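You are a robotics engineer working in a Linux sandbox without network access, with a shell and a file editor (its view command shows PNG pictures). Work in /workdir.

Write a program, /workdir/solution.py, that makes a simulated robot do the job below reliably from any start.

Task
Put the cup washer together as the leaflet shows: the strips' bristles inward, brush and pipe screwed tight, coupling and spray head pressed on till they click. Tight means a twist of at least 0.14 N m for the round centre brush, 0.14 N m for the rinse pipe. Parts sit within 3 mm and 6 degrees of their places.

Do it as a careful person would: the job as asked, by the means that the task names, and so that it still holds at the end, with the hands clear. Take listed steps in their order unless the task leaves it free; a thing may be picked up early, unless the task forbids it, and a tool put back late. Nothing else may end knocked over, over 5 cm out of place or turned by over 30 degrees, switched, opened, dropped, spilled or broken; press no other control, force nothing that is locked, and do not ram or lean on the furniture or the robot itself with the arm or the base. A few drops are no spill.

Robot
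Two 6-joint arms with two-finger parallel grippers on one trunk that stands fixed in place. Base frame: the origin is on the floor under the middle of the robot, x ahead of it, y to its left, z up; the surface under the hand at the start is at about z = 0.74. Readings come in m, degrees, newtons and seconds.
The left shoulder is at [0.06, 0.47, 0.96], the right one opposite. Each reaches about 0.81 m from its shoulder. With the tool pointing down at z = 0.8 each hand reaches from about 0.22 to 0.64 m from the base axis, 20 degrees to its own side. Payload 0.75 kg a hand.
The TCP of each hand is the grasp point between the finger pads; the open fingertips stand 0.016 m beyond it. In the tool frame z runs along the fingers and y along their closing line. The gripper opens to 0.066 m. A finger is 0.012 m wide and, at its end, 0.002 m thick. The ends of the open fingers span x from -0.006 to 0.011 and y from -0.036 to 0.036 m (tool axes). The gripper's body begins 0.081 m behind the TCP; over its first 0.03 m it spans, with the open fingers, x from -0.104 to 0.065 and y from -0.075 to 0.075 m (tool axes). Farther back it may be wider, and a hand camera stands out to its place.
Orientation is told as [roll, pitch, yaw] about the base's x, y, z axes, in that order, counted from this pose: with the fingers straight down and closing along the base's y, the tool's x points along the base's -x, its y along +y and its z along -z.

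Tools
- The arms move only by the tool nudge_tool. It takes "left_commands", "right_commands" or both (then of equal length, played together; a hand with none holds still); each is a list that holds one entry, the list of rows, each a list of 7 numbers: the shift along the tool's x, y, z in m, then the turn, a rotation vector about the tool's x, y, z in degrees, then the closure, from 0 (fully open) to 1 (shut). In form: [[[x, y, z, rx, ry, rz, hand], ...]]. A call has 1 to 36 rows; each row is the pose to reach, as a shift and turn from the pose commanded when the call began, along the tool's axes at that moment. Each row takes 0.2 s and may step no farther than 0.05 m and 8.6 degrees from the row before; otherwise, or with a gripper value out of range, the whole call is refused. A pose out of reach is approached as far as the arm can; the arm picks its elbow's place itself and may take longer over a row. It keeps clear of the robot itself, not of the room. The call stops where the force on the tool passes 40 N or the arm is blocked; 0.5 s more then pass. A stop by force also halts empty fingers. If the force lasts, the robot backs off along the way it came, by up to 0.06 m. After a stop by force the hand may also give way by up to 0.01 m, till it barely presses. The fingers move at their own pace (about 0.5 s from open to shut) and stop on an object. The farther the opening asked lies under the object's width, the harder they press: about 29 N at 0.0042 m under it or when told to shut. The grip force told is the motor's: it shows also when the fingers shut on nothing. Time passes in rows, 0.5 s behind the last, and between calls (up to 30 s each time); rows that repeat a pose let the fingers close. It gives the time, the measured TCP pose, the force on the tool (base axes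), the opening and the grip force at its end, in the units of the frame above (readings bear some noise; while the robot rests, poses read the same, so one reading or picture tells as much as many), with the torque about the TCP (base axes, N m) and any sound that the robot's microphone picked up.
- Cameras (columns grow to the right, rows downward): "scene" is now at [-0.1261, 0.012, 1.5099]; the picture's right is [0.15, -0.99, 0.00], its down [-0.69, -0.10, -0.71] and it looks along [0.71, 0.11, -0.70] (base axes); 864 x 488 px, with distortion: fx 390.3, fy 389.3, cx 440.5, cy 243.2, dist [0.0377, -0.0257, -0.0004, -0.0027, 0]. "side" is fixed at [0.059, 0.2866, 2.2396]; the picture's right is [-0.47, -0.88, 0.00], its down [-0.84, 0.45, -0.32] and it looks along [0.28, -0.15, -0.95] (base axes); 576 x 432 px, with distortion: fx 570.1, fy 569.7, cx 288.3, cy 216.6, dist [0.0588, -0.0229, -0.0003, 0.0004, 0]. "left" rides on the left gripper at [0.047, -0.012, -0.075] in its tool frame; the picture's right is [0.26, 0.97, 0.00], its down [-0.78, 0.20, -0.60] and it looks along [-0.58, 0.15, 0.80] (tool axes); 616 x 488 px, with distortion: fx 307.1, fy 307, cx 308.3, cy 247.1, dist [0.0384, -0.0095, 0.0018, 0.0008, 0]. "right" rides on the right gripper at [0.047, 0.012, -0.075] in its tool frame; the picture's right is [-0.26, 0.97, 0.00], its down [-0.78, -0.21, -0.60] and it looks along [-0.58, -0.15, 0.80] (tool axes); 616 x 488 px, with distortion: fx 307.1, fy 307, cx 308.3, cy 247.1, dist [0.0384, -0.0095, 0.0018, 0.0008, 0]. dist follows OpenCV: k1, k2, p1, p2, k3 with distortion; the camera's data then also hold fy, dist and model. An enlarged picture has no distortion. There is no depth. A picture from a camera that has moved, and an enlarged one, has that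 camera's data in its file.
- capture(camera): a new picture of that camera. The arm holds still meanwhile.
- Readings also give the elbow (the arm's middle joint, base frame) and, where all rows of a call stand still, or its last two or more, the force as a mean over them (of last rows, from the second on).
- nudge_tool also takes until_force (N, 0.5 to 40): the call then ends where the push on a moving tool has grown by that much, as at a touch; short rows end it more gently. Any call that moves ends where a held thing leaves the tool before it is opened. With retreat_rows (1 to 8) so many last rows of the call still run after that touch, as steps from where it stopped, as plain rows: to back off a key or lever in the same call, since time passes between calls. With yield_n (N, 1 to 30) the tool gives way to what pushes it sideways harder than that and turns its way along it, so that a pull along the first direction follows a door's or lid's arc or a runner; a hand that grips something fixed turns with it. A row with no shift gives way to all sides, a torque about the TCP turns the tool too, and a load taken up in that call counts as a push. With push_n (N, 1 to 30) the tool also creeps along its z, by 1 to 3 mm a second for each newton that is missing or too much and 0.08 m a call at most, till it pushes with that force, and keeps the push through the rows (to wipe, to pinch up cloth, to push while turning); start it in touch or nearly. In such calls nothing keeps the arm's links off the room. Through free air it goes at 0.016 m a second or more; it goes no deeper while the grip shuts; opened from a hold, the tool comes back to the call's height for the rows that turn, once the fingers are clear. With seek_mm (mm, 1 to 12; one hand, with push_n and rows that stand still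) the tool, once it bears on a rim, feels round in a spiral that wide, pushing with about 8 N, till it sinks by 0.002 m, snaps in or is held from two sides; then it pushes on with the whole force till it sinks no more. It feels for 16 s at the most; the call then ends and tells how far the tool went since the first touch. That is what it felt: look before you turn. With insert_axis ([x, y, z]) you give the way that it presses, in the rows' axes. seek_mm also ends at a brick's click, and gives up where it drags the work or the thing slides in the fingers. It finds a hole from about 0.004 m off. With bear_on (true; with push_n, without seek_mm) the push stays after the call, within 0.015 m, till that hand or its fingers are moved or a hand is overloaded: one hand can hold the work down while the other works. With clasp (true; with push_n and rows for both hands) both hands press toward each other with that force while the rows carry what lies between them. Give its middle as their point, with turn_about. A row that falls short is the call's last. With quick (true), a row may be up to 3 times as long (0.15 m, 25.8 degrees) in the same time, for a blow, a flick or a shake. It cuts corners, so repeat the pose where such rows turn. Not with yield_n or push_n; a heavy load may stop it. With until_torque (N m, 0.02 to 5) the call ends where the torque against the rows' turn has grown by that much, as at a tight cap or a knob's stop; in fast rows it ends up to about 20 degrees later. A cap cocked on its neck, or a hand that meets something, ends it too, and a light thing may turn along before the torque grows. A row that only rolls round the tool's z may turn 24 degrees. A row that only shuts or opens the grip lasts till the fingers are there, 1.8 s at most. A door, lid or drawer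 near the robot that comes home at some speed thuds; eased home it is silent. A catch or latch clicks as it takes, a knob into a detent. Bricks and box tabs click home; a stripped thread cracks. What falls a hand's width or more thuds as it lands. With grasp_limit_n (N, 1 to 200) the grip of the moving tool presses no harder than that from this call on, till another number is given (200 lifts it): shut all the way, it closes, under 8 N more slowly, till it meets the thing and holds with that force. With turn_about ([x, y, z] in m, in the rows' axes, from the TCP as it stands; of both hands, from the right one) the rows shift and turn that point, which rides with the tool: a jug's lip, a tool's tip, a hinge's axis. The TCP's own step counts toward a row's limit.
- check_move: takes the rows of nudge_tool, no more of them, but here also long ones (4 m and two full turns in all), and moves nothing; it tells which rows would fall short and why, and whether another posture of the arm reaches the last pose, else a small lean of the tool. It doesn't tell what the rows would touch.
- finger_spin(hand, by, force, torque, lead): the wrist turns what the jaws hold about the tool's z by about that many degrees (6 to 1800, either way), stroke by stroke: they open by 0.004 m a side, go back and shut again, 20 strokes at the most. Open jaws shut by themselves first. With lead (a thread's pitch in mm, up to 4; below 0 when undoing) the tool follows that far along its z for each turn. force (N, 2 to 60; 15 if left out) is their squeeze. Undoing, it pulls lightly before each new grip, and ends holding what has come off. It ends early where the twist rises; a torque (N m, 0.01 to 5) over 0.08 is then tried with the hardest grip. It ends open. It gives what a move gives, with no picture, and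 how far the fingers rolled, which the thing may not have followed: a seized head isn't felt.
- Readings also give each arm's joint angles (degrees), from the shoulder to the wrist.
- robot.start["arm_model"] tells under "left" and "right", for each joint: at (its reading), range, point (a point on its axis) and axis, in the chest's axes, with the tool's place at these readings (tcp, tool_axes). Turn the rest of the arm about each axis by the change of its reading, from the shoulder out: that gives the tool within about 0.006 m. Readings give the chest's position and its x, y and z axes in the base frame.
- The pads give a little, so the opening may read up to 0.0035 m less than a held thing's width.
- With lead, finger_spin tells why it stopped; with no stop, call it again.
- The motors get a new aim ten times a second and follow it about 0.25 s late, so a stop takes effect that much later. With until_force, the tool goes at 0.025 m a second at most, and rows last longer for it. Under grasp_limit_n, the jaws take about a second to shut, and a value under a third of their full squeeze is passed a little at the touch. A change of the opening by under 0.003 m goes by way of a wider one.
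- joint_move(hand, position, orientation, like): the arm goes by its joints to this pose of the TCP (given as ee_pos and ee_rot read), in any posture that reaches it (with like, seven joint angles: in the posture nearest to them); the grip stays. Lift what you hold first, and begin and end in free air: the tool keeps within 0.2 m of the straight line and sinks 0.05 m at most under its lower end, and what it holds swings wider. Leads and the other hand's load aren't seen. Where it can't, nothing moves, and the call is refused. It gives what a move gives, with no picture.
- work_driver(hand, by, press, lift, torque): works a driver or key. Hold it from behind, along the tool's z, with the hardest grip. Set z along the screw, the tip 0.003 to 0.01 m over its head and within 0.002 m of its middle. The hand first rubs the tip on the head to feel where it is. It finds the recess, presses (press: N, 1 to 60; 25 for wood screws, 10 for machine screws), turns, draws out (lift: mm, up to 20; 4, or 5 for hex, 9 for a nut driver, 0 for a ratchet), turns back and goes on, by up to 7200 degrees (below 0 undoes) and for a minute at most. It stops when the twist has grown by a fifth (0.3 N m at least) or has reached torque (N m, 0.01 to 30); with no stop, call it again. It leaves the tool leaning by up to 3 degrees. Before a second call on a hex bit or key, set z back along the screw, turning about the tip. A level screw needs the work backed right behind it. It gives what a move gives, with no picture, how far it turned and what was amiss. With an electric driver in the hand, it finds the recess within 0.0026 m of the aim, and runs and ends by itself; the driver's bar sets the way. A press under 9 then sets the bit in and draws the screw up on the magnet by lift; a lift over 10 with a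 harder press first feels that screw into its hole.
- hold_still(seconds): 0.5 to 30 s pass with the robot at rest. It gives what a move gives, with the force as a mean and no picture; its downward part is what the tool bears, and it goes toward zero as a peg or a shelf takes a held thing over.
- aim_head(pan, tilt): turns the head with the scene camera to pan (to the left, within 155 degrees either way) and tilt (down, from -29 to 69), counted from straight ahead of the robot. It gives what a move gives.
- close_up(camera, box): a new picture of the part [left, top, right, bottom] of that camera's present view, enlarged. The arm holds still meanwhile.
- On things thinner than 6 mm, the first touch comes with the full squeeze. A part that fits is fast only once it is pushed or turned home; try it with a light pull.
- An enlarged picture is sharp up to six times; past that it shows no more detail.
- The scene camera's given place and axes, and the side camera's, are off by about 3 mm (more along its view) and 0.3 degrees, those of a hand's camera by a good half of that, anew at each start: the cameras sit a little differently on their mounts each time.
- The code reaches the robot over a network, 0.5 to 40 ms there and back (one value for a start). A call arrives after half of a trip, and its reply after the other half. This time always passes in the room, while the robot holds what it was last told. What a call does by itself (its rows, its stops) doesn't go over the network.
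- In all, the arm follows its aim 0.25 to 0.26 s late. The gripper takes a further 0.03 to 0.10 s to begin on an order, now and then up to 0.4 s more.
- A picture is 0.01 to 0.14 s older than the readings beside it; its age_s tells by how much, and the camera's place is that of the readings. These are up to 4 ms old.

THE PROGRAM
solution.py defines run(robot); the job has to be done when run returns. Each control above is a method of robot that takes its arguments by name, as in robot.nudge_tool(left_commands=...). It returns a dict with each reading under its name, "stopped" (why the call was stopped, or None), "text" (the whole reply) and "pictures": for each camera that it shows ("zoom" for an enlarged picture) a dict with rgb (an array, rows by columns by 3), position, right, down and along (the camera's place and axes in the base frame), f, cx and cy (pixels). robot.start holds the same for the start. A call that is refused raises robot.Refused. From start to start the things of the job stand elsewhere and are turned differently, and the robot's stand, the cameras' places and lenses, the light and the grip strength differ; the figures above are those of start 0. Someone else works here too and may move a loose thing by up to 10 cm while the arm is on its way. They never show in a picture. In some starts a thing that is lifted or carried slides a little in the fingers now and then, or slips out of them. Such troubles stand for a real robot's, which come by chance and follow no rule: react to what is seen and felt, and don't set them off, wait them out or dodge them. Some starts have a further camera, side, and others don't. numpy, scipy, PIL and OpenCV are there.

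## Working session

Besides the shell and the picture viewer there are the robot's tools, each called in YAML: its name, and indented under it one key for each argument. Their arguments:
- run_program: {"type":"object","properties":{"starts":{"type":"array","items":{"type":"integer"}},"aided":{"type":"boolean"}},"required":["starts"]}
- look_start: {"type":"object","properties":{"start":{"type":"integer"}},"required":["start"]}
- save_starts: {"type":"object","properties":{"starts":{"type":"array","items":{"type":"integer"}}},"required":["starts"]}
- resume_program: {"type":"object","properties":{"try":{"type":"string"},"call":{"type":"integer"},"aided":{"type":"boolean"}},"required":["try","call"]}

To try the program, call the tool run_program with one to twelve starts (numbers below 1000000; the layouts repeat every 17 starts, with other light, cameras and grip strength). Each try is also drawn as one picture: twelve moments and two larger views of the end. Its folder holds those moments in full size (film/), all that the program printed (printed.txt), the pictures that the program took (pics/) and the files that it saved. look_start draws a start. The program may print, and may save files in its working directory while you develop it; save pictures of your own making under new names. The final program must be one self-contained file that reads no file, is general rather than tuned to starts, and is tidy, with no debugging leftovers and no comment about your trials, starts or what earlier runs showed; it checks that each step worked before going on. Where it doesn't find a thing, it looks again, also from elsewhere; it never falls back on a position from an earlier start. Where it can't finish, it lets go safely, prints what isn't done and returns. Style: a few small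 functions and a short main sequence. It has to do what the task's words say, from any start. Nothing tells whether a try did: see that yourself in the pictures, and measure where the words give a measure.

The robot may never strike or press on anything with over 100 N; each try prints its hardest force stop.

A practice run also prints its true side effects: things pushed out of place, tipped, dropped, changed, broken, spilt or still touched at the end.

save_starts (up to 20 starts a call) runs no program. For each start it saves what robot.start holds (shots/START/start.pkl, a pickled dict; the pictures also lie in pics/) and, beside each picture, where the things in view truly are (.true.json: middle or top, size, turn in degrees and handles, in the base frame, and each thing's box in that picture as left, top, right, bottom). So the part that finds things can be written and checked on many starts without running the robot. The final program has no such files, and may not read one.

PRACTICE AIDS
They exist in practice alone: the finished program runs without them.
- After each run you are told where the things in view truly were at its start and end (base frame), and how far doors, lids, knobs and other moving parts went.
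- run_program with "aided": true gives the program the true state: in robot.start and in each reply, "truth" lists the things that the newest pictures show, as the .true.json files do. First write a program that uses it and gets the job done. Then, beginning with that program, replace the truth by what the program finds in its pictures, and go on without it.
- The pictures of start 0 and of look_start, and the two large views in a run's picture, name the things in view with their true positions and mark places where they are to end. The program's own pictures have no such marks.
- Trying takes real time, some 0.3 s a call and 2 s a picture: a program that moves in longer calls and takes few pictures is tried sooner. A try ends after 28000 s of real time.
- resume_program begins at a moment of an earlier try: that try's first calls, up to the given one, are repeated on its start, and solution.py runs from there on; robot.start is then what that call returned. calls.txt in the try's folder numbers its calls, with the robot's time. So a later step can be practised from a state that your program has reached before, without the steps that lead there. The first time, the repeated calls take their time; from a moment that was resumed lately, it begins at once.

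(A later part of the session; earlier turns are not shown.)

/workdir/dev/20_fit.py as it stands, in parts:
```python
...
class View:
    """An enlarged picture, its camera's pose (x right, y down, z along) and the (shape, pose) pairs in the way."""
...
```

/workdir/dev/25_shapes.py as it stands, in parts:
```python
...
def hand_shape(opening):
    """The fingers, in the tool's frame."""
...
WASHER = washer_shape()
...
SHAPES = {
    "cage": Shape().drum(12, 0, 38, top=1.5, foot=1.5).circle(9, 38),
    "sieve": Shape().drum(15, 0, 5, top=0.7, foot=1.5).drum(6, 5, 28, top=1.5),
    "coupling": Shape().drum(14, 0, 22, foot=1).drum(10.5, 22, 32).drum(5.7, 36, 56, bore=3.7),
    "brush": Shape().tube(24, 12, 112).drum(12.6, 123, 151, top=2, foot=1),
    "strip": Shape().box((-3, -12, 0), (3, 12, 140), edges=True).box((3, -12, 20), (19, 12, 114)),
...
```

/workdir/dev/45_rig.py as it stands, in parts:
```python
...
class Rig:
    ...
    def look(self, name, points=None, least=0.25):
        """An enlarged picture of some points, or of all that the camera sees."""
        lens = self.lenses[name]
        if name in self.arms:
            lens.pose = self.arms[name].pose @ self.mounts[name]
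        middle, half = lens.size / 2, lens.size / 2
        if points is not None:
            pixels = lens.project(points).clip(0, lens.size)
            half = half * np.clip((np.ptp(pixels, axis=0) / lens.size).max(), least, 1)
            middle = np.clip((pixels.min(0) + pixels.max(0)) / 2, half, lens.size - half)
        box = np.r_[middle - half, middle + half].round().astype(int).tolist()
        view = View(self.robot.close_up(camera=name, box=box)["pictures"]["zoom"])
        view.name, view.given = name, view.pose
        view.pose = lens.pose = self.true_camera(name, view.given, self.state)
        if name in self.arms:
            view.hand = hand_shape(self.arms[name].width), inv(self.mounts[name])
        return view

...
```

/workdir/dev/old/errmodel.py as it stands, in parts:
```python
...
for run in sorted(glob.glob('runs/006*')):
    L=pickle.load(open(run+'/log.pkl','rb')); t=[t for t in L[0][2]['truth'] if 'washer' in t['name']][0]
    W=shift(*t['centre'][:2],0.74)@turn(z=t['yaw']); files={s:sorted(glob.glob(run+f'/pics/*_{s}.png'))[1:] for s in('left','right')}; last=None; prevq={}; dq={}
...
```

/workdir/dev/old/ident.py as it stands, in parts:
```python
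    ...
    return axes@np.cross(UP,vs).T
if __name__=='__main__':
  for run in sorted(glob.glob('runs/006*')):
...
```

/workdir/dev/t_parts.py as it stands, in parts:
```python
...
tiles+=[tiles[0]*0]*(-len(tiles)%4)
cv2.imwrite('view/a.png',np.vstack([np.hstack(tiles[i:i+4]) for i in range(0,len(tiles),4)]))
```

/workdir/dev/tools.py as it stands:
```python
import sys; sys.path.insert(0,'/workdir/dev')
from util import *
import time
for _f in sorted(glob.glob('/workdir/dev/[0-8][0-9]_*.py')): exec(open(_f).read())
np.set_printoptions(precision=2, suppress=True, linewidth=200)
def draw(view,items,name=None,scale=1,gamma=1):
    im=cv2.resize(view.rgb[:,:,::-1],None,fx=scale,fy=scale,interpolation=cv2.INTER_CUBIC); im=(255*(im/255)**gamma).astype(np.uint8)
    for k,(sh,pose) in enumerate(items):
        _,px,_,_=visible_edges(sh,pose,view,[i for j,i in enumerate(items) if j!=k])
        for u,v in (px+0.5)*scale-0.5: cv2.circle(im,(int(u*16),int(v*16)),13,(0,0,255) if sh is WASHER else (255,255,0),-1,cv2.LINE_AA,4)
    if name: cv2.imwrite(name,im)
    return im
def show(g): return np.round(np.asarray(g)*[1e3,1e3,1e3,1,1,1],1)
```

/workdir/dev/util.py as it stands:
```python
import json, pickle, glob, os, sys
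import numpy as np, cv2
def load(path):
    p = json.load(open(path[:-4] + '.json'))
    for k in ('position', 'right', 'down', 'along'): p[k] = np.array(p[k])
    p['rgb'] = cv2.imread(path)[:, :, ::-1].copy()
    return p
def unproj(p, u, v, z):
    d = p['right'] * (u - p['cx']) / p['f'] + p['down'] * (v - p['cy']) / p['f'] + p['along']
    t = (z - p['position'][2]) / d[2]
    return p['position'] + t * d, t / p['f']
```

```bash
cd /workdir; grep -v '^chest\|^head pan' runs/011_start1/printed.txt | cut -c1-170 | head -40; ls runs/011_start1 dev
```

```text
calib left 0.88 [ 0.   -0.03 -0.17  1.28 -0.29 -0.15]
calib right 0.85 [ 0.76 -0.11 -0.21 -1.06 -1.72 -0.18]
cage right tilt 50 [ 71.  63.  54. -37.  17.  45.] [  31.   48.   79.   54.   71. -123.]
13  spot cage 0.32 [ 7.9  8.3  2.  -0.   0.  -0. ]
17  spot cage 0.33 [ 0.5 -0.3  2.9 -0.  -0.   0. ]
21  width 0.0218 0.024
25  held 0.64 [ 3.4 -2.4  0.4 -2.3 -2.1 -0. ] lock 0.47 part in seat [-7.  -5.7 29.9  0.5  4.4 -0.8]
29  held 0.78 [ 2.  -2.  -0.   2.6  1.5 -0. ] lock 0.53 part in seat [-1.7 -1.1 17.3 -0.7 -4.1 -0.8]
32  hover [  0.6   0.4 -15.9   0.1  -0.2   0.1]
33  entered [-0.1 -1.1 -7.7  0.1 -0.2  0.2] [0.8, -0.2, -0.3]
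34  down [-0.2 -0.7 -1.5 -0.1 -0.3 -0.1] [-4.5, -5.3, 5.6] ts allow a turn about the tool's z of: [290.0, -50.0]
35  held 0.76 [ 0.4 -0.6  0.2  0.6  0.8 -0. ] lock 0.58 part in seat [ 1.3 -0.8  0.7  0.1 -1.2 -0.1]
sieve right tilt 10 [ 54.  29. 111.  -1.  30.   3.] [ 40.  28. 103.  -1.  39.   4.]
41  spot sieve 0.75 [ 5.4  2.5 -0.2  0.  -0.  -0. ]
44  spot sieve 0.69 [-0.4 -0.1 -0.1  0.  -0.  -0. ]
47  width 0.0106 0.012
51  held 0.63 [ 1.3 -0.8  0.2 -1.  -0.5 -0. ] lock 0.83 part in seat [-1.9 -0.8 25.3 -1.3  0.2  0.1]
53  held 0.63 [ 0.  -0.7 -0.1 -0.7 -0.1 -0. ] lock 0.85 part in seat [ 0.2 -2.1 10.7 -0.8  0.3 -0.2]
56  hover [ -0.1   0.  -10.9  -0.2  -0.1   0. ]
57  entered [-1.1 -1.  -7.  -0.2  0.2 -0.1] [-4.4, -4.5, 6.3]
58  held 0.61 [ 0.6  0.4 -0.6  0.2 -0.6 -0. ] lock 0.81 part in seat [ 2.6  0.4  6.6 -0.3 -1.   0. ]
61  held 0.7 [ 0.1 -0.2 -0.2  0.2 -0.2 -0. ] lock 0.84 part in seat [-0.6 -0.  10.7  0.3 -0.1 -0.1]
63  hover [ -0.4  -0.6 -10.3  -0.1   0.2   0.4]
64  entered [-0.3 -0.3 -2.5 -0.   0.1 -0. ] [-0.4, 0.5, 0.1]
65  down [-0.6 -0.5  0.2 -0.2  0.2 -0. ] [0.1, -1.4, 5.0] joints allow a turn about the tool's z of: [170.0, -170.0]
66  held 0.62 [ 1.1  0.4 -0.2  0.3 -1.   0. ] lock 0.82 part in seat [ 2.4 -0.2 -0.3 -0.4 -1.3  0.1]
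coupling right tilt 20 [ 68.  48.  76. -15.  40.  40.] [33. 38. 87.  2. 35. -5.]
72  spot coupling 0.62 [4.6 2.  1.8 0.1 0.1 0. ]
75  spot coupling 0.6 [-0.1  0.2  0.6  0.1  0.  -0. ]
78  width 0.0266 0.028
82  held 0.61 [ 1.1 -2.4  0.3 -0.9 -0.1  0. ] lock 0.82 part in seat [-1.8 -0.4 34.5 -0.3  0.4  0.1]
86  held 0.64 [-0.3  0.1  0.4  1.7  0.4 -0. ] lock 0.86 part in seat [-0.4  0.5 22.7  1.5 -0.6  0.1]
89  hover [  0.2  -0.  -21.5  -0.1  -0.1   0. ]
90  entered [  0.   -0.5 -16.2   0.   -0.1  -0.1] [-5.3, -5.2, 5.6]
91  held 0.67 [-0.2 -0.2  0.2 -0.7  0.8  0. ] lock 0.87 part in seat [-0.4  0.3 16.2 -0.1  1.4 -0. ]
95  held 0.67 [ 0.  -0.1  0.  -0.1  0.1  0. ] lock 0.86 part in seat [-0.3  0.4 20.7  0.2  0.2  0.2]
98  hover [ -0.    0.6 -20.5   0.1  -0.1   0.2]
99  entered [ -2.1  -1.1 -19.7  -0.3   0.8  -0.1] [-0.7, -1.4, 1.8]
100  held 0.67 [-0.  -0.   0.   0.  -0.1  0. ] lock 0.88 part in seat [ 2.4 -0.6 19.5 -0.4 -0.7 -0.1]
104  held 0.68 [ 0.  -0.1  0.  -0.  -0.  -0. ] lock 0.83 part in seat [ 0.2 -0.1 23.2 -0.3 -0.3  0.4]
dev:
10_geometry.py
20_fit.py
25_shapes.py
30_kin.py
40_arm.py
45_rig.py
50_plan.py
60_skills.py
build.sh
e6.py
e7.py
layouts.py
log.py
mont.py
old
plot.py
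plot_layouts.py
t_find.py
t_parts.py
tools.py
util.py

runs/011_start1:
calls.txt
film
film.png
log.pkl
notes.pkl
pics
printed.txt
solution.py
```

```bash
cd /workdir; cat > dev/shownotes.py <<'E'
# shownotes.py run cols n1 n2 ... : overlays of the fits noted at those calls -> view/a.png
from tools import *
def pics_of(run):
    L=pickle.load(open(run+'/log.pkl','rb')); files=sorted(glob.glob(run+'/pics/*_zoom.png')); calls=[n for n,l in enumerate(L) if l[0]=='close_up']
    off=len(files)-len(calls)
    return L,dict(zip(calls,files[off:]))
def view_of(nt,files):
    v=View(load(files[nt['n']])); v.pose=nt['cam']
    if nt['hand'] is not None: v.hand=hand_shape(nt['width']),nt['hand']
    return v
if __name__=='__main__':
    run=glob.glob(f'runs/{sys.argv[1]}*')[0]; cols=int(sys.argv[2]); L,files=pics_of(run); N=pickle.load(open(run+'/notes.pkl','rb')); tiles=[]
    for n in map(int,sys.argv[3:]):
        nts=[x for x in N if x['n']==n]
        if nts:
            nt=nts[-1]; v=view_of(nt,files); items=[(SHAPES[nt['name']],nt['pose'])]+([(WASHER,nt['extra'][0])] if nt['tag'] in('lock','check') else []); im=draw(v,items)
        else: im=cv2.imread(files[n])
        im=cv2.resize(im,(int(im.shape[1]*488/im.shape[0]),488))[:,:864]; cv2.putText(im,str(n),(5,18),0,0.6,(0,255,255),2); tiles.append(im)
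    w=max(t.shape[1] for t in tiles); tiles=[np.pad(t,((0,0),(0,w-t.shape[1]),(0,0))) for t in tiles]; tiles+=[tiles[0]*0]*(-len(tiles)%cols)
    M=np.vstack([np.hstack(tiles[i:i+cols]) for i in range(0,len(tiles),cols)]); s=min(1,1700/M.shape[1]); cv2.imwrite('view/a.png',cv2.resize(M,None,fx=s,fy=s,interpolation=cv2.INTER_AREA))
E
python3 - <<'E'
import pickle,glob
N=pickle.load(open('/workdir/runs/011_start1/notes.pkl','rb')); print([(x['n'],x['tag'],x['name']) for x in N if x['tag']!='held'])
print(len(glob.glob('/workdir/runs/011_start1/pics/*zoom.png')))
E
```

```text
[(13, 'spot', 'cage'), (17, 'spot', 'cage'), (25, 'lock', 'cage'), (29, 'lock', 'cage'), (35, 'lock', 'cage'), (41, 'spot', 'sieve'), (44, 'spot', 'sieve'), (51, 'lock', 'sieve'), (53, 'lock', 'sieve'), (58, 'lock', 'sieve'), (61, 'lock', 'sieve'), (66, 'lock', 'sieve'), (72, 'spot', 'coupling'), (75, 'spot', 'coupling'), (82, 'lock', 'coupling'), (86, 'lock', 'coupling'), (91, 'lock', 'coupling'), (95, 'lock', 'coupling'), (100, 'lock', 'coupling'), (104, 'lock', 'coupling'), (110, 'lock', 'coupling'), (114, 'lock', 'coupling'), (118, 'lock', 'coupling')]
28
```

```bash
cd /workdir; ls; wc -l dev/*.py; ls runs | tail -20
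```

```text
__pycache__
dev
pics
runs
shots
solution.py
start0
view
   71 dev/10_geometry.py
  222 dev/20_fit.py
   54 dev/25_shapes.py
   62 dev/30_kin.py
   88 dev/40_arm.py
  109 dev/45_rig.py
  109 dev/50_plan.py
  168 dev/60_skills.py
   58 dev/e6.py
   37 dev/e7.py
   10 dev/layouts.py
   43 dev/log.py
   15 dev/mont.py
   15 dev/plot.py
   22 dev/plot_layouts.py
   20 dev/shownotes.py
    6 dev/t_find.py
   15 dev/t_parts.py
   13 dev/tools.py
   11 dev/util.py
 1148 total
001_start0
003_start0
004_start0
005_start0
006_start1
006_start2
006_start3
006_start5
007_start1
008_start1
009_start1
010_start10
010_start6
011_start1
```

```bash
cd /workdir; cat dev/10_geometry.py dev/20_fit.py dev/25_shapes.py
```

```text
"""Assemble the cup washer as its leaflet shows."""
import itertools
from dataclasses import dataclass

import cv2
import numpy as np
from scipy.spatial import ConvexHull
from scipy.spatial.transform import Rotation

MM = 0.001
TABLE = 0.74
UP = np.array([0.0, 0.0, 1.0])


# ---------------------------------------------------------------- poses (4 x 4 matrices)

def turn(x=0.0, y=0.0, z=0.0):
    """The pose that turns by this rotation vector, in degrees."""
    pose = np.eye(4)
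    pose[:3, :3] = cv2.Rodrigues(np.radians(np.array([x, y, z], float)))[0]
    return pose


def shift(x=0.0, y=0.0, z=0.0):
    pose = np.eye(4)
    pose[:3, 3] = x, y, z
    return pose


def inv(pose):
    out = np.eye(4)
    out[:3, :3] = pose[:3, :3].T
    out[:3, 3] = -out[:3, :3] @ pose[:3, 3]
    return out


def apply(pose, points):
    return np.asarray(points) @ pose[:3, :3].T + pose[:3, 3]


def rotvec(pose):
    return Rotation.from_matrix(pose[:3, :3]).as_rotvec(degrees=True)


def twist(step, pivot):
    """The motion that turns by step[3:] degrees about pivot and shifts by step[:3]."""
    return shift(*(pivot + step[:3])) @ turn(*step[3:]) @ shift(*-pivot)


def gap(start, end, pivot=None):
    """The step, in base axes and about pivot, whose twist leads from one pose to another."""
    pivot, motion = start[:3, 3] if pivot is None else pivot, end @ inv(start)
    return np.r_[apply(motion, pivot) - pivot, rotvec(motion)]


def bearing(vector):
    return np.degrees(np.arctan2(vector[1], vector[0]))


def wrap(angle, period=360.0):
    return (angle + period / 2) % period - period / 2


def norm(vector):
    return np.linalg.norm(vector, axis=-1)


def unit(vector):
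    return vector / (norm(vector)[..., None] + 1e-12)


# ---------------------------------------------------------------- shapes, and fitting them to pictures

class Shape:
    """Edges and solids of a thing in its own frame. The builders take millimetres."""

    def __init__(self):
        self.samples = np.zeros((0, 10))
        self.tubes, self.hulls, self.clouds = [], [], []

    def _edge(self, points, tangents, radius, facing):
        for r in sorted({radius, -radius}):
            rows = np.c_[points * MM, tangents, 0 * points + facing, np.full(len(points), r * MM)]
            self.samples = np.vstack([self.samples, rows])
        return self

    def circle(self, r, z, at=(0, 0), fillet=0.0):
        """A level rim; a fillet above zero rounds it off as an upper one, below zero as a lower one."""
        rim = ring_of(24 + 6 * round(r / 4))
        facing = unit(rim + np.sign(fillet) * UP) * (fillet != 0)
        return self._edge((r - abs(fillet)) * rim + (*at, z - fillet), np.cross(UP, rim), abs(fillet), facing)

    def line(self, start, end, radius=0.0, facing=(0, 0, 0)):
        """A straight edge; with a radius, the outlines of a rod, or of its quarter that faces one way."""
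        way = np.subtract(end, start, dtype=float)
        count = int(2 + 2 * np.sqrt(norm(way)))
        points = start + np.outer((np.arange(count) + 0.5) / count, way)
        return self._edge(points, np.tile(unit(way), (count, 1)), radius, unit(np.array(facing, float)))

    def tube(self, r, low, high, at=(0, 0), bore=0.0):
        self.tubes.append(np.array([*at, r, bore, low, high]) * MM)
        self.clouds.append(np.vstack([r * ring_of(24) + (*at, z) for z in (low, high)]) * MM)
        return self

    def drum(self, r, low, high, at=(0, 0), bore=0.0, top=0.0, foot=0.0):
        """A tube with its outlines and rims; top and foot are its fillets."""
        self.tube(r - top / 3, low + foot / 3, high - top / 3, at, bore)
        self.line((*at, low + foot + 0.5), (*at, high - top - 0.5), r).circle(r, low, at, -foot).circle(r, high, at, top)
        return self.circle(bore, high, at) if bore else self

    def hull(self, corners):
        self.clouds.append(np.array(corners) * MM)
        self.hulls.append(np.unique(ConvexHull(self.clouds[-1]).equations.round(6), axis=0))
        return self

    def box(self, low, high, place=np.eye(4), edges=False):
        corners = apply(place, list(itertools.product(*zip(low, high))))
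        for a, b in itertools.combinations(range(8 * edges), 2):
            if a ^ b in (1, 2, 4):
                self.line(corners[a], corners[b])
        return self.hull(corners)

    def outline(self, eye):
        """Points and tangents of all edges as they would be seen from eye, and which of them exist from there."""
        points, tangents, facing, radius = np.split(self.samples, (3, 6, 9), axis=1)
        across = unit(np.cross(tangents, eye - points))
        toward = np.cross(across, tangents)
        sine = radius / np.maximum(np.abs(((eye - points) * toward).sum(1, keepdims=True)), 2 * np.abs(radius) + 1e-6)
        bulge = radius * (across * np.sqrt(1 - sine ** 2) + toward * sine)
        return points + bulge, tangents, (unit(bulge) * facing).sum(1) >= 0.68 * norm(facing)

    def hides(self, points, eye):
        """Which points lie behind the solids, seen from eye."""
        way, far = unit(eye - points) + 1e-9, norm(eye - points)
        depth = np.zeros(len(points))
        for x, y, r, bore, low, high in self.tubes:
            ends = np.sort((np.array([low, high]) - points[:, 2:]) / way[:, 2:], 1).clip(0, far[:, None])
            offset, flat = points[:, :2] - (x, y), (way[:, :2] ** 2).sum(1)
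            middle = -(offset * way[:, :2]).sum(1) / flat
            for radius, sign in ((r - 0.2 * MM, 1), (bore and bore + 0.2 * MM, -1)):
                half = np.sqrt(np.maximum(middle ** 2 - ((offset ** 2).sum(1) - radius ** 2) / flat, 0))
                depth += sign * (np.minimum(ends[:, 1], middle + half) - np.maximum(ends[:, 0], middle - half)).clip(0)
        for planes in self.hulls:
            slope = way @ planes[:, :3].T
            cross = -(points @ planes[:, :3].T + planes[:, 3] + 0.1 * MM) / slope
            leave = np.minimum(np.where(slope > 0, cross, np.inf).min(1), far)
            depth += (leave - np.where(slope < 0, cross, 0).max(1).clip(0)).clip(0)
        return depth > 1.2 * MM

    def distance(self, points):
        """About how far the points are from the solids; below zero inside."""
        nearest = np.full(points.shape[:-1], np.inf)
        for x, y, r, bore, low, high in self.tubes:
            radial = norm(points[..., :2] - (x, y))
            sideways = np.maximum(radial - r, bore - radial if bore else -1)
            nearest = np.minimum(nearest, np.maximum(sideways, np.maximum(low - points[..., 2], points[..., 2] - high)))
        for planes in self.hulls:
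            nearest = np.minimum(nearest, (points @ planes[:, :3].T + planes[:, 3]).max(-1))
        return nearest


def ring_of(count):
    angles = np.linspace(0, 2 * np.pi, count, endpoint=False)
    return np.c_[np.cos(angles), np.sin(angles), 0 * angles]


class View:
    """An enlarged picture, its camera's pose (x right, y down, z along) and the (shape, pose) pairs in the way."""

    def __init__(self, picture):
        self.f, self.centre = picture["f"], np.array([picture["cx"], picture["cy"]])
        self.rgb = np.ascontiguousarray(picture["rgb"], np.uint8)
        self.size = np.array(self.rgb.shape[1::-1])
        self.pose = shift(*picture["position"])
        self.pose[:3, :3] = Rotation.from_matrix(np.c_[picture["right"], picture["down"], picture["along"]]).as_matrix()
        self.hand, self._blurred = None, {}

    def project(self, points):
        local = apply(inv(self.pose), points)
        return self.f * local[..., :2] / np.maximum(local[..., 2:], 1e-3) + self.centre

    def on_plane(self, pixels, z):
        flat = (np.asarray(pixels, float) - self.centre) / self.f
        rays, eye = flat @ self.pose[:3, :2].T + self.pose[:3, 2], self.pose[:3, 3]
        return eye + rays * (z - eye[2]) / np.minimum(rays[..., 2:], -1e-3)

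    def frames(self, pixels, margin=5):
        return ((pixels > margin) & (pixels < self.size - 1 - margin)).all(-1)

    def shows(self, points, bodies=()):
        """Which points are in the picture and hidden neither by the bodies nor by the camera's own hand."""
        seen = self.frames(self.project(points))
        for shape, pose in (*bodies, *([(self.hand[0], self.pose @ self.hand[1])] if self.hand else [])):
            seen[seen] = ~shape.hides(apply(inv(pose), points[seen]), apply(inv(pose), self.pose[:3, 3]))
        return seen

    def silhouette(self, shape, pose, shrink=1):
        mask = np.zeros(self.size[::-1] // shrink, np.uint8)
        for cloud in shape.clouds:
            pixels = np.clip(self.project(apply(pose, cloud)) / shrink, -9999, 9999)
            cv2.fillConvexPoly(mask, cv2.convexHull(pixels.round().astype(np.int32)), 1)
        return mask

    def colours(self, pixels, blur=0.7):
        if blur not in self._blurred:
            self._blurred[blur] = cv2.GaussianBlur(self.rgb.astype(np.float32), (0, 0), blur)
        return sample(self._blurred[blur], pixels)

    def contrast(self, pixels, normals, blur):
        """How sharply the colour changes across the normals, between 0 and 1."""
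        reach = normals * max(blur, 0.8)
        a, b = self.colours(pixels + reach, blur), self.colours(pixels - reach, blur)
        step = norm(a - b) / np.sqrt(norm(a + b) + 60)
        return step / (step + 1.0)


def sample(image, pixels):
    """The image's values at a table of pixels."""
    return cv2.remap(image, pixels.astype(np.float32), None, cv2.INTER_LINEAR, borderMode=cv2.BORDER_REPLICATE)


def visible_edges(shape, pose, view, others=()):
    """Places, pixels and picture normals of the shape's edges that the view shows."""
    points, tangents, keep = shape.outline(apply(inv(pose), view.pose[:3, 3]))
    points, tangents = apply(pose, points), tangents @ pose[:3, :3].T
    keep[keep] = view.shows(points[keep], ((shape, pose), *others))
    pixels = view.project(points[keep])
    along = unit(view.project(points[keep] + tangents[keep] * 1e-4) - pixels)
    return points[keep], pixels, along[:, ::-1] * (1, -1), keep


def edge_offsets(view, pixels, normals, spread):
    """How far along its normal each edge is found in the picture, and with what weight."""
    blur = float(np.clip(round(spread / 3), 0.7, 2))
    steps = np.arange(-2.5 * spread - 1.5, 2.5 * spread + 1.6, blur * 0.7)
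    rows = pixels[:, None] + steps[:, None] * normals[:, None]
    side = normals[:, None, ::-1] * (1.5, -1.5) * blur
    power = sum(view.contrast(rows + k * side, normals[:, None], blur) for k in (-1, 0, 1)) / 3
    before, here, after = power[:, :-2], power[:, 1:-1], power[:, 2:]
    peaks = steps[1:-1] + (steps[1] - steps[0]) * (after - before) / (2 * np.maximum(2 * here - before - after, 1e-6))
    weight = ((here > before) & (here >= after)) * here ** 3 * np.exp(-0.5 * (peaks / spread) ** 2)
    total = weight.sum(1)
    return (weight * peaks).sum(1) / (total + 1e-9), total / (total + 0.015)


def fit(shape, pose, views, sigma, pivot=None, others=(), prior=None, spreads=(8, 6, 4, 3, 2, 1.5, 1.5)):
    """Move the shape till its edges lie on those in the views.

    sigma tells how far (m, degrees; base axes, about pivot) the truth may be from prior.
    Returns the pose, the share of the visible edges that were found, and the pose's covariance.
    """
    prior = pose if prior is None else prior
    pivot = prior[:3, 3] if pivot is None else pivot
    state, stiffness = gap(prior, pose, pivot), np.diag(1 / np.maximum(sigma, 1e-7) ** 2)
    for spread in spreads:
        matrix, pull, found, count = stiffness.copy(), -stiffness @ state, 0.0, 0
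        for view in views:
            points, pixels, normals, _ = visible_edges(shape, pose, view, others)
            if len(points) == 0:
                continue
            offsets, weight = edge_offsets(view, pixels, normals, spread)
            local = apply(inv(view.pose), points)
            slope = np.c_[normals, -(normals * local[:, :2]).sum(1) / local[:, 2]] * view.f / local[:, 2:]
            slope = slope @ view.pose[:3, :3].T
            jacobian = np.c_[slope, np.radians(np.cross(points - pivot - state[:3], slope))]
            found, count = found + (weight * (np.abs(offsets) < spread)).sum(), count + len(points)
            weight = weight / (1 + (offsets / spread) ** 2) / (spread ** 2 * (1 + len(points) / 60))
            matrix += jacobian.T @ (jacobian * weight[:, None])
            pull += jacobian.T @ (offsets * weight)
        state = state + np.linalg.solve(matrix, pull)
        pose = twist(state, pivot) @ prior
    return pose, found / max(count, 30), np.linalg.inv(matrix)


def best_shifts(shape, pose, view, reach, others=(), count=2):
    """The shifts in the picture, up to reach pixels, at which the shape's edges match best."""
    _, pixels, normals, _ = visible_edges(shape, pose, view, others)
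    if len(pixels) < 10:
        return []
    pick = np.linspace(0, len(pixels) - 1, min(len(pixels), 200)).astype(int)
    steps = np.linspace(-reach, reach, 41)
    grid, blur = np.stack(np.meshgrid(steps, steps), -1).reshape(-1, 2), 2.0 if reach > 30 else 1.0
    spots = pixels[pick] + grid[:, None]
    across = view.contrast(spots, normals[pick][None], blur)
    along = view.contrast(spots, normals[pick][None, :, ::-1] * (1, -1), blur)
    score = ((across - 0.7 * along) * view.frames(spots)).mean(1)
    shifts = []
    for _ in range(count):
        shifts.append(grid[score.argmax()])
        score[norm(grid - shifts[-1]) < 8] = -1
    return shifts


# ---------------------------------------------------------------- the washer, its parts and the hand

POT, CAGE, SIEVE, STUD, NIPPLE = (-68, 0), (26, -54), (118, -52), (72, 0), (120, 54)


def washer_shape():
    shape = Shape().box((-146.8, -78.8, 7), (146.8, 78.8, 30.8))
    corners = np.array([(-144.5, -76.5, 0), (144.5, -76.5, 0), (144.5, 76.5, 0), (-144.5, 76.5, 0)])
    for (z, sign), k in itertools.product(((9.5, -1), (28.5, 1)), range(4)):
        shape.line(corners[k - 1] + z * UP, corners[k] + z * UP, 3.5, unit(corners[k - 1] + corners[k]) + sign * UP)
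    shape.drum(64.3, 32, 154, POT, 60.2).circle(11, 39.5, POT).circle(2.7, 55, POT)
    shape.drum(16, 32, 46, CAGE, 13).drum(19, 32, 40.5, SIEVE, 16)
    shape.drum(13, 32, 44, STUD).drum(4.6, 44, 59, STUD, top=1)
    shape.drum(13, 32, 38.5, NIPPLE).drum(7.4, 38.5, 57.5, NIPPLE, top=1.5)
    for k, side in itertools.product(range(4), (1, -1)):
        rib = [(56, 13.9), (48, 13.9), (48, 9.5), (46, 9.5), (46, 16.2), (56, 16.2)]
        rib = apply(shift(*POT, 152) @ turn(z=45 + 90 * k), [(x, side * y, 0) for x, y in rib])
        for a in (0, 3, 4):
            shape.line(rib[a], rib[a + 1])
    return shape


def rest_shape():
    shape = Shape().drum(12.6, 0, 18, bore=7, top=1)
    for k in range(4):
        shape.box((12, -4.2, 0), (45.7, 4.2, 5.5), turn(z=90 * k), edges=True)
    return shape


def hand_shape(opening):
    """The fingers, in the tool's frame."""
    shape = Shape()
    for side in (1, -1):
        shape.hull([(x, side * (y + opening / 2 / MM), z) for z, xs, ys in
                    ((17, (0, 8), (0, 2)), (-52, (-28, 29), (3, 28)), (-81, (-20, 20), (3, 28))) for x in xs for y in ys])
    return shape


WASHER = washer_shape()
TABLE_TOP = Shape().box((-2000, -2000, -50), (2000, 2000, 0)), shift(z=TABLE)
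SHAPES = {
    "cage": Shape().drum(12, 0, 38, top=1.5, foot=1.5).circle(9, 38),
    "sieve": Shape().drum(15, 0, 5, top=0.7, foot=1.5).drum(6, 5, 28, top=1.5),
    "coupling": Shape().drum(14, 0, 22, foot=1).drum(10.5, 22, 32).drum(5.7, 36, 56, bore=3.7),
    "brush": Shape().tube(24, 12, 112).drum(12.6, 123, 151, top=2, foot=1),
    "strip": Shape().box((-3, -12, 0), (3, 12, 140), edges=True).box((3, -12, 20), (19, 12, 114)),
    "ring": Shape().drum(68.5, 0, 34, bore=47.5, top=4, foot=1),
    "pipe": Shape().drum(13, 0, 20).drum(6.5, 20, 125, top=1.5),
    "sleeve": Shape().drum(12, 0, 26, bore=7, top=0.7, foot=0.7),
    "rest": rest_shape(),
    "head": Shape().drum(12, 0, 22, top=5.5, foot=1.5),
}
```

```bash
cd /workdir; cat dev/30_kin.py dev/40_arm.py dev/45_rig.py
```

```text
# ---------------------------------------------------------------- the arms' kinematics

SHOULDER = {"left": np.array([0.06, 0.47, 0.96]), "right": np.array([0.06, -0.47, 0.96])}
UPPER, FORE, HAND, CRANK = 0.3059, 0.3, 0.1997, 11.31
DOWN = turn(y=180)
LOWEST, HIGHEST = np.array([-170, -95, 30, -120, 15, -168]), np.array([170, 66, 165, 120, 121, 168])
STIFFNESS = np.array([75, 265, 227, 56, 300, 60])  # N m per radian
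DRAG = np.array([0.23, 0.6, 0.42, 0.1, 0.15, 0.22])  # degrees that a joint trails for its friction
WEIGHTS = np.array([[0, 0, 0], [3.5, 2.3, 0], [0, 2.3, 1.35], [0, 0, 1.35], [0, 0, 1.35], [0, 0, 0]])  # N m of level links


def chain(side, q):
    """The frames after each of the six joints, and that of the TCP."""
    links = (shift(*SHOULDER[side]) @ turn(z=q[0]), turn(y=q[1] + CRANK), shift(z=UPPER) @ turn(y=q[2] - CRANK),
             turn(z=q[3]), shift(z=FORE) @ turn(y=q[4]), turn(z=q[5]), shift(z=HAND))
    return list(itertools.accumulate(links, np.matmul))


def forward(side, q):
    return chain(side, q)[-1]


def inverse(side, pose):
    """Joint angles (degrees, elbow up) for a TCP pose or an array of them; too far gives a straight elbow."""
    x, y, z = np.moveaxis(pose[..., :3, 3] - HAND * pose[..., :3, 2] - SHOULDER[side], -1, 0)
    far = np.minimum(np.sqrt(x * x + y * y + z * z), UPPER + FORE - 1e-6)
    inner = np.arccos(np.clip((UPPER ** 2 + far ** 2 - FORE ** 2) / (2 * UPPER * far), -1, 1))
    bend = np.arccos(np.clip((far ** 2 - UPPER ** 2 - FORE ** 2) / (2 * UPPER * FORE), -1, 1))
    heading, lean = np.arctan2(y, x), np.arctan2(np.hypot(x, y), z) - inner
    forearm = Rotation.from_euler("ZY", np.stack([heading, lean + bend], -1)).as_matrix()
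    rest = np.swapaxes(forearm, -1, -2) @ pose[..., :3, :3]
    angles = (heading, lean, bend, np.arctan2(rest[..., 1, 2], rest[..., 0, 2]),
              np.arccos(np.clip(rest[..., 2, 2], -1, 1)), np.arctan2(rest[..., 2, 1], -rest[..., 2, 0]))
    return np.degrees(np.stack(angles, -1)) + (0, -CRANK, CRANK, 0, 0, 0)


def leeway(side, pose):
    """How many degrees the joints keep from their limits; below zero the pose is out of reach."""
    q = inverse(side, pose)
    return np.minimum(q - LOWEST, HIGHEST - q).min(-1)


def give(side, q, push):
    """By how many degrees the joints yield to the arm's weight while the TCP pushes with this force."""
    *frames, tcp = chain(side, q)
    axes = np.array([frame[:3, k] for frame, k in zip(frames, (2, 1, 1, 2, 1, 2))])
    levers = axes @ np.cross(UP, [frames[1][:3, 2], frames[2][:3, 2], tcp[:3, 2]]).T
    torques = np.cross(axes, tcp[:3, 3] - np.array(frames)[:, :3, 3]) @ push - (levers * WEIGHTS).sum(1)
    return np.degrees(torques / STIFFNESS)


def pose_read(reply, side):
    pose = shift(*reply[side + "_ee_pos"])
    pose[:3, :3] = Rotation.from_euler("xyz", reply[side + "_ee_rot"], degrees=True).as_matrix()
    return pose @ DOWN


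def tool_at(point, heading, tilt):
    """The TCP pose whose fingers close level and lean by tilt toward heading."""
    return shift(*point) @ turn(z=heading) @ turn(y=180 - tilt)


# ---------------------------------------------------------------- moving an arm

OPENING = 0.066


class Trouble(Exception):
    """A step did not work."""


class Arm:
    """One soft arm. Its poses are true ones: the readings plus the joints' estimated offsets."""

    def __init__(self, robot, side):
        self.robot, self.side = robot, side
        self.offset, self.bias, self.closure, self.sounds = np.zeros(6), np.zeros(6), 0.0, ""
        self.home = tool_at((0.28, np.copysign(0.55, SHOULDER[side][1]), 1.08), np.copysign(20, SHOULDER[side][1]), 0)
        self.note(robot.start)
        self.aim = self.read + give(side, self.read, np.zeros(3))

    def note(self, reply):
        self.reply, self.read = reply, inverse(self.side, pose_read(reply, self.side))
        self.width = reply[self.side + "_gripper_width"]

    @property
    def pose(self):
        return forward(self.side, self.read + self.offset)

    def reset(self, pose):
        """Go to a pose by the joints, after which the commanded pose is known exactly."""
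        angles = Rotation.from_matrix((pose @ DOWN)[:3, :3]).as_euler("xyz", degrees=True)
        self.note(self.robot.joint_move(hand=self.side, position=pose[:3, 3].tolist(), orientation=angles.tolist()))
        self.aim = inverse(self.side, pose)

    def send(self, aims, **options):
        """Play commanded joint angles as rows, with rows between where the steps are too long."""
        rows = []
        for before, aim in zip([self.aim, *aims], aims):
            poses = [forward(self.side, q) for q in np.linspace(before, aim, 13 if norm(aim - before) > 9 else 2)]
            steps = np.array([gap(a, b) for a, b in zip(poses, poses[1:])])
            count = max(norm(steps[:, :3]).max() / 0.046, norm(steps[:, 3:]).max() / 8.2) * len(steps)
            rows += list(np.linspace(before, aim, int(count) + 2)[1:])
        for first in range(0, len(rows), 36):
            steps = [inv(forward(self.side, self.aim)) @ forward(self.side, q) for q in rows[first:first + 36]]
            commands = [[[*step[:3, 3].tolist(), *rotvec(step).tolist(), self.closure] for step in steps]]
            self.note(self.robot.nudge_tool(**{self.side + "_commands": commands}, **options))
            self.aim = rows[first:first + 36][-1]
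            if self.reply["stopped"]:
                self.aim = self.read
                return

    def follow(self, path, pushes=None, free=True):
        """Lead the joints along a path of true angles, aiming ahead by what weight, push and friction take.

        In free air, what they fall short teaches the bias.
        """
        path, aims = np.array(path) - self.offset, []
        pushes = np.zeros((len(path), 3)) if pushes is None else pushes
        for before, q, push in zip([self.read, *path], path, pushes):
            way, rest = np.clip((q - before) / 0.1, -1, 1), q + give(self.side, q, push) + self.bias
            aims.append(rest + DRAG * way)
        self.send(aims + [aims[-1]] * 2 + [rest])
        if free and not self.reply["stopped"]:
            self.bias += 0.4 * np.clip(path[-1] - self.read, -1, 1) * np.abs(way)

    def track(self, goal, step=0.012):
        """The joint angles along the straight way to a pose."""
        start, way = self.pose, gap(self.pose, goal)
        count = int(max(norm(way[:3]) / step, norm(way[3:]) / 6)) + 1
        return [inverse(self.side, twist(way * (k + 1) / count, start[:3, 3]) @ start) for k in range(count)]

    def line(self, goal, step=0.012, free=True):
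        self.follow(self.track(goal, step), free=free)

    def settle(self, goal, within=0.0012, tries=3):
        """Go to a pose, and again while the hand ends too far from it."""
        for _ in range(tries):
            self.line(goal)
            if norm(gap(self.pose, goal)[:3]) < within:
                return

    def swing(self, goal):
        self.follow([inverse(self.side, goal)])

    def grip(self, opening):
        self.closure = float(np.clip(1 - opening / OPENING, 0, 1))
        self.send([self.aim] * 3)


# ---------------------------------------------------------------- cameras and calibration

BLOCKS = {"left": [1, 1, 1.5, 3, 3, 3], "right": [1, 1, 1.5, 3, 3, 3],
          "left camera": [0.001] * 3 + [0.2] * 3, "right camera": [0.001] * 3 + [0.2] * 3,
          "scene camera": [0.003, 0.003, 0.005, 0.3, 0.3, 0.3], "washer": [0, 0, 0.0003, 0, 0, 0]}


class Rig:
    """The cameras, with a Kalman filter for the joints' offsets, the cameras' mounts and the washer's place."""

    def __init__(self, robot, arms):
        self.robot, self.arms = robot, arms
        self.state, self.covariance = np.zeros((len(BLOCKS), 6)), np.diag(np.ravel(list(BLOCKS.values())) ** 2)
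        self.lenses = {name: View(robot.start["pictures"][name]) for name in ("left", "right", "scene")}
        self.mounts = {side: inv(pose_read(robot.start, side)) @ self.lenses[side].pose for side in arms}

    @property
    def washer(self):
        return shift(z=TABLE) @ shift(*self.state[-1, :3]) @ turn(*self.state[-1, 3:])

    def place_washer(self, pose):
        """Forget where the washer was and take it to be near this pose."""
        self.state[-1, [0, 1, 5]] = *pose[:2, 3], bearing(pose[:3, 0])
        for k, sigma in ((-6, 0.03), (-5, 0.03), (-1, 10)):
            self.covariance[k] = self.covariance[:, k] = 0
            self.covariance[k, k] = sigma ** 2

    def true_camera(self, name, given, state):
        block = dict(zip(BLOCKS, state))
        if name in self.arms:
            read = self.arms[name].read
            given = forward(name, read + block[name]) @ inv(forward(name, read)) @ given
        return given @ twist(block[name + " camera"], np.zeros(3))

    def camera_in_hand(self, side):
        return self.mounts[side] @ twist(dict(zip(BLOCKS, self.state))[side + " camera"], np.zeros(3))

    def look(self, name, points=None, least=0.25):
        """An enlarged picture of some points, or of all that the camera sees."""
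        lens = self.lenses[name]
        if name in self.arms:
            lens.pose = self.arms[name].pose @ self.mounts[name]
        middle, half = lens.size / 2, lens.size / 2
        if points is not None:
            pixels = lens.project(points).clip(0, lens.size)
            half = half * np.clip((np.ptp(pixels, axis=0) / lens.size).max(), least, 1)
            middle = np.clip((pixels.min(0) + pixels.max(0)) / 2, half, lens.size - half)
        box = np.r_[middle - half, middle + half].round().astype(int).tolist()
        view = View(self.robot.close_up(camera=name, box=box)["pictures"]["zoom"])
        view.name, view.given = name, view.pose
        view.pose = lens.pose = self.true_camera(name, view.given, self.state)
        if name in self.arms:
            view.hand = hand_shape(self.arms[name].width), inv(self.mounts[name])
        return view

    def expect(self, view):
        """How the washer's pose in the view, as a step about the camera, depends on the filter's state."""
        def seen(state):
            washer = shift(z=TABLE) @ shift(*state[-1, :3]) @ turn(*state[-1, 3:])
            return view.pose @ inv(self.true_camera(view.name, view.given, state)) @ washer
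        steps = 1e-4 * np.eye(self.state.size).reshape(-1, *self.state.shape)
        return np.array([gap(self.washer, seen(self.state + step), view.pose[:3, 3]) for step in steps]).T / 1e-4

    def lock(self, view, others=()):
        """Fit the washer in a view, learn from it and set the view's pose by it. Returns the share of edges found."""
        eye, slopes = view.pose[:3, 3], self.expect(view)
        wobble = np.diag(np.r_[[0.0008] * 3, [0.25] * 3] ** 2) * (1 if view.name in self.arms else 0.02)
        expected = slopes @ self.covariance @ slopes.T + wobble
        sigma, guesses = 1.5 * np.sqrt(np.diag(expected)), [self.washer]
        reach = view.f * np.radians(sigma[3:].max()) * 1.5
        if reach > 12 and view.name in self.arms:
            for roll in (-0.7 * sigma[5], 0, 0.7 * sigma[5]):
                rolled = view.pose @ turn(z=roll) @ inv(view.pose) @ self.washer
                guesses += [view.pose @ turn(*np.degrees([-down, right]) / view.f) @ inv(view.pose) @ rolled
                            for right, down in best_shifts(WASHER, rolled, view, reach, others)]
        fits = [fit(WASHER, guess, [view], sigma, eye, others, self.washer) for guess in guesses]
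        pose, share, covariance = max(fits, key=lambda result: result[1])
        if share > 0.35:
            gain = self.covariance @ slopes.T @ np.linalg.inv(expected + covariance)
            self.state += (gain @ gap(self.washer, pose, eye)).reshape(self.state.shape)
            self.covariance -= gain @ slopes @ self.covariance
            self.arms["left"].offset, self.arms["right"].offset = self.state[:2]
            view.pose = self.washer @ inv(pose) @ view.pose
        return share


def find_washer(view):
    """The washer's pose from its blue outline in a view of the whole table, or None."""
    red, green, blue = np.moveaxis(cv2.resize(view.rgb, view.size // 3, interpolation=cv2.INTER_AREA).astype(int), -1, 0)
    mask = cv2.morphologyEx(((blue > 1.45 * red + 4) & (blue > green)).astype(np.uint8), cv2.MORPH_OPEN, np.ones((3, 3)))
    count, labels, stats, middles = cv2.connectedComponentsWithStats(mask)
    if count < 2:
        return None
    largest = 1 + stats[1:, cv2.CC_STAT_AREA].argmax()
    mask, guesses = labels == largest, []
    middle = view.on_plane(3 * middles[largest], TABLE + 0.05)
    for yaw in range(0, 360, 10):
        pose = shift(*middle[:2], TABLE) @ turn(z=yaw)
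        drawn = np.argwhere(view.silhouette(WASHER, pose, 3))
        if len(drawn):
            pose = shift(*(middle - view.on_plane(3 * drawn.mean(0)[::-1], TABLE + 0.05))) @ pose
            drawn = view.silhouette(WASHER, pose, 3) > 0
            guesses.append(((drawn & mask).sum() / (drawn | mask).sum(), pose))
    guesses = sorted(guesses, key=lambda guess: -guess[0])[:4]
    fits = [fit(WASHER, pose, [view], np.array([0.02, 0.02, 0, 0, 0, 8]), spreads=(9, 9, 6, 6, 4, 3, 2, 1.5)) for _, pose in guesses]
    pose, share, _ = max(fits, key=lambda result: result[1], default=(None, 0, None))
    return pose if share > 0.3 else None
```

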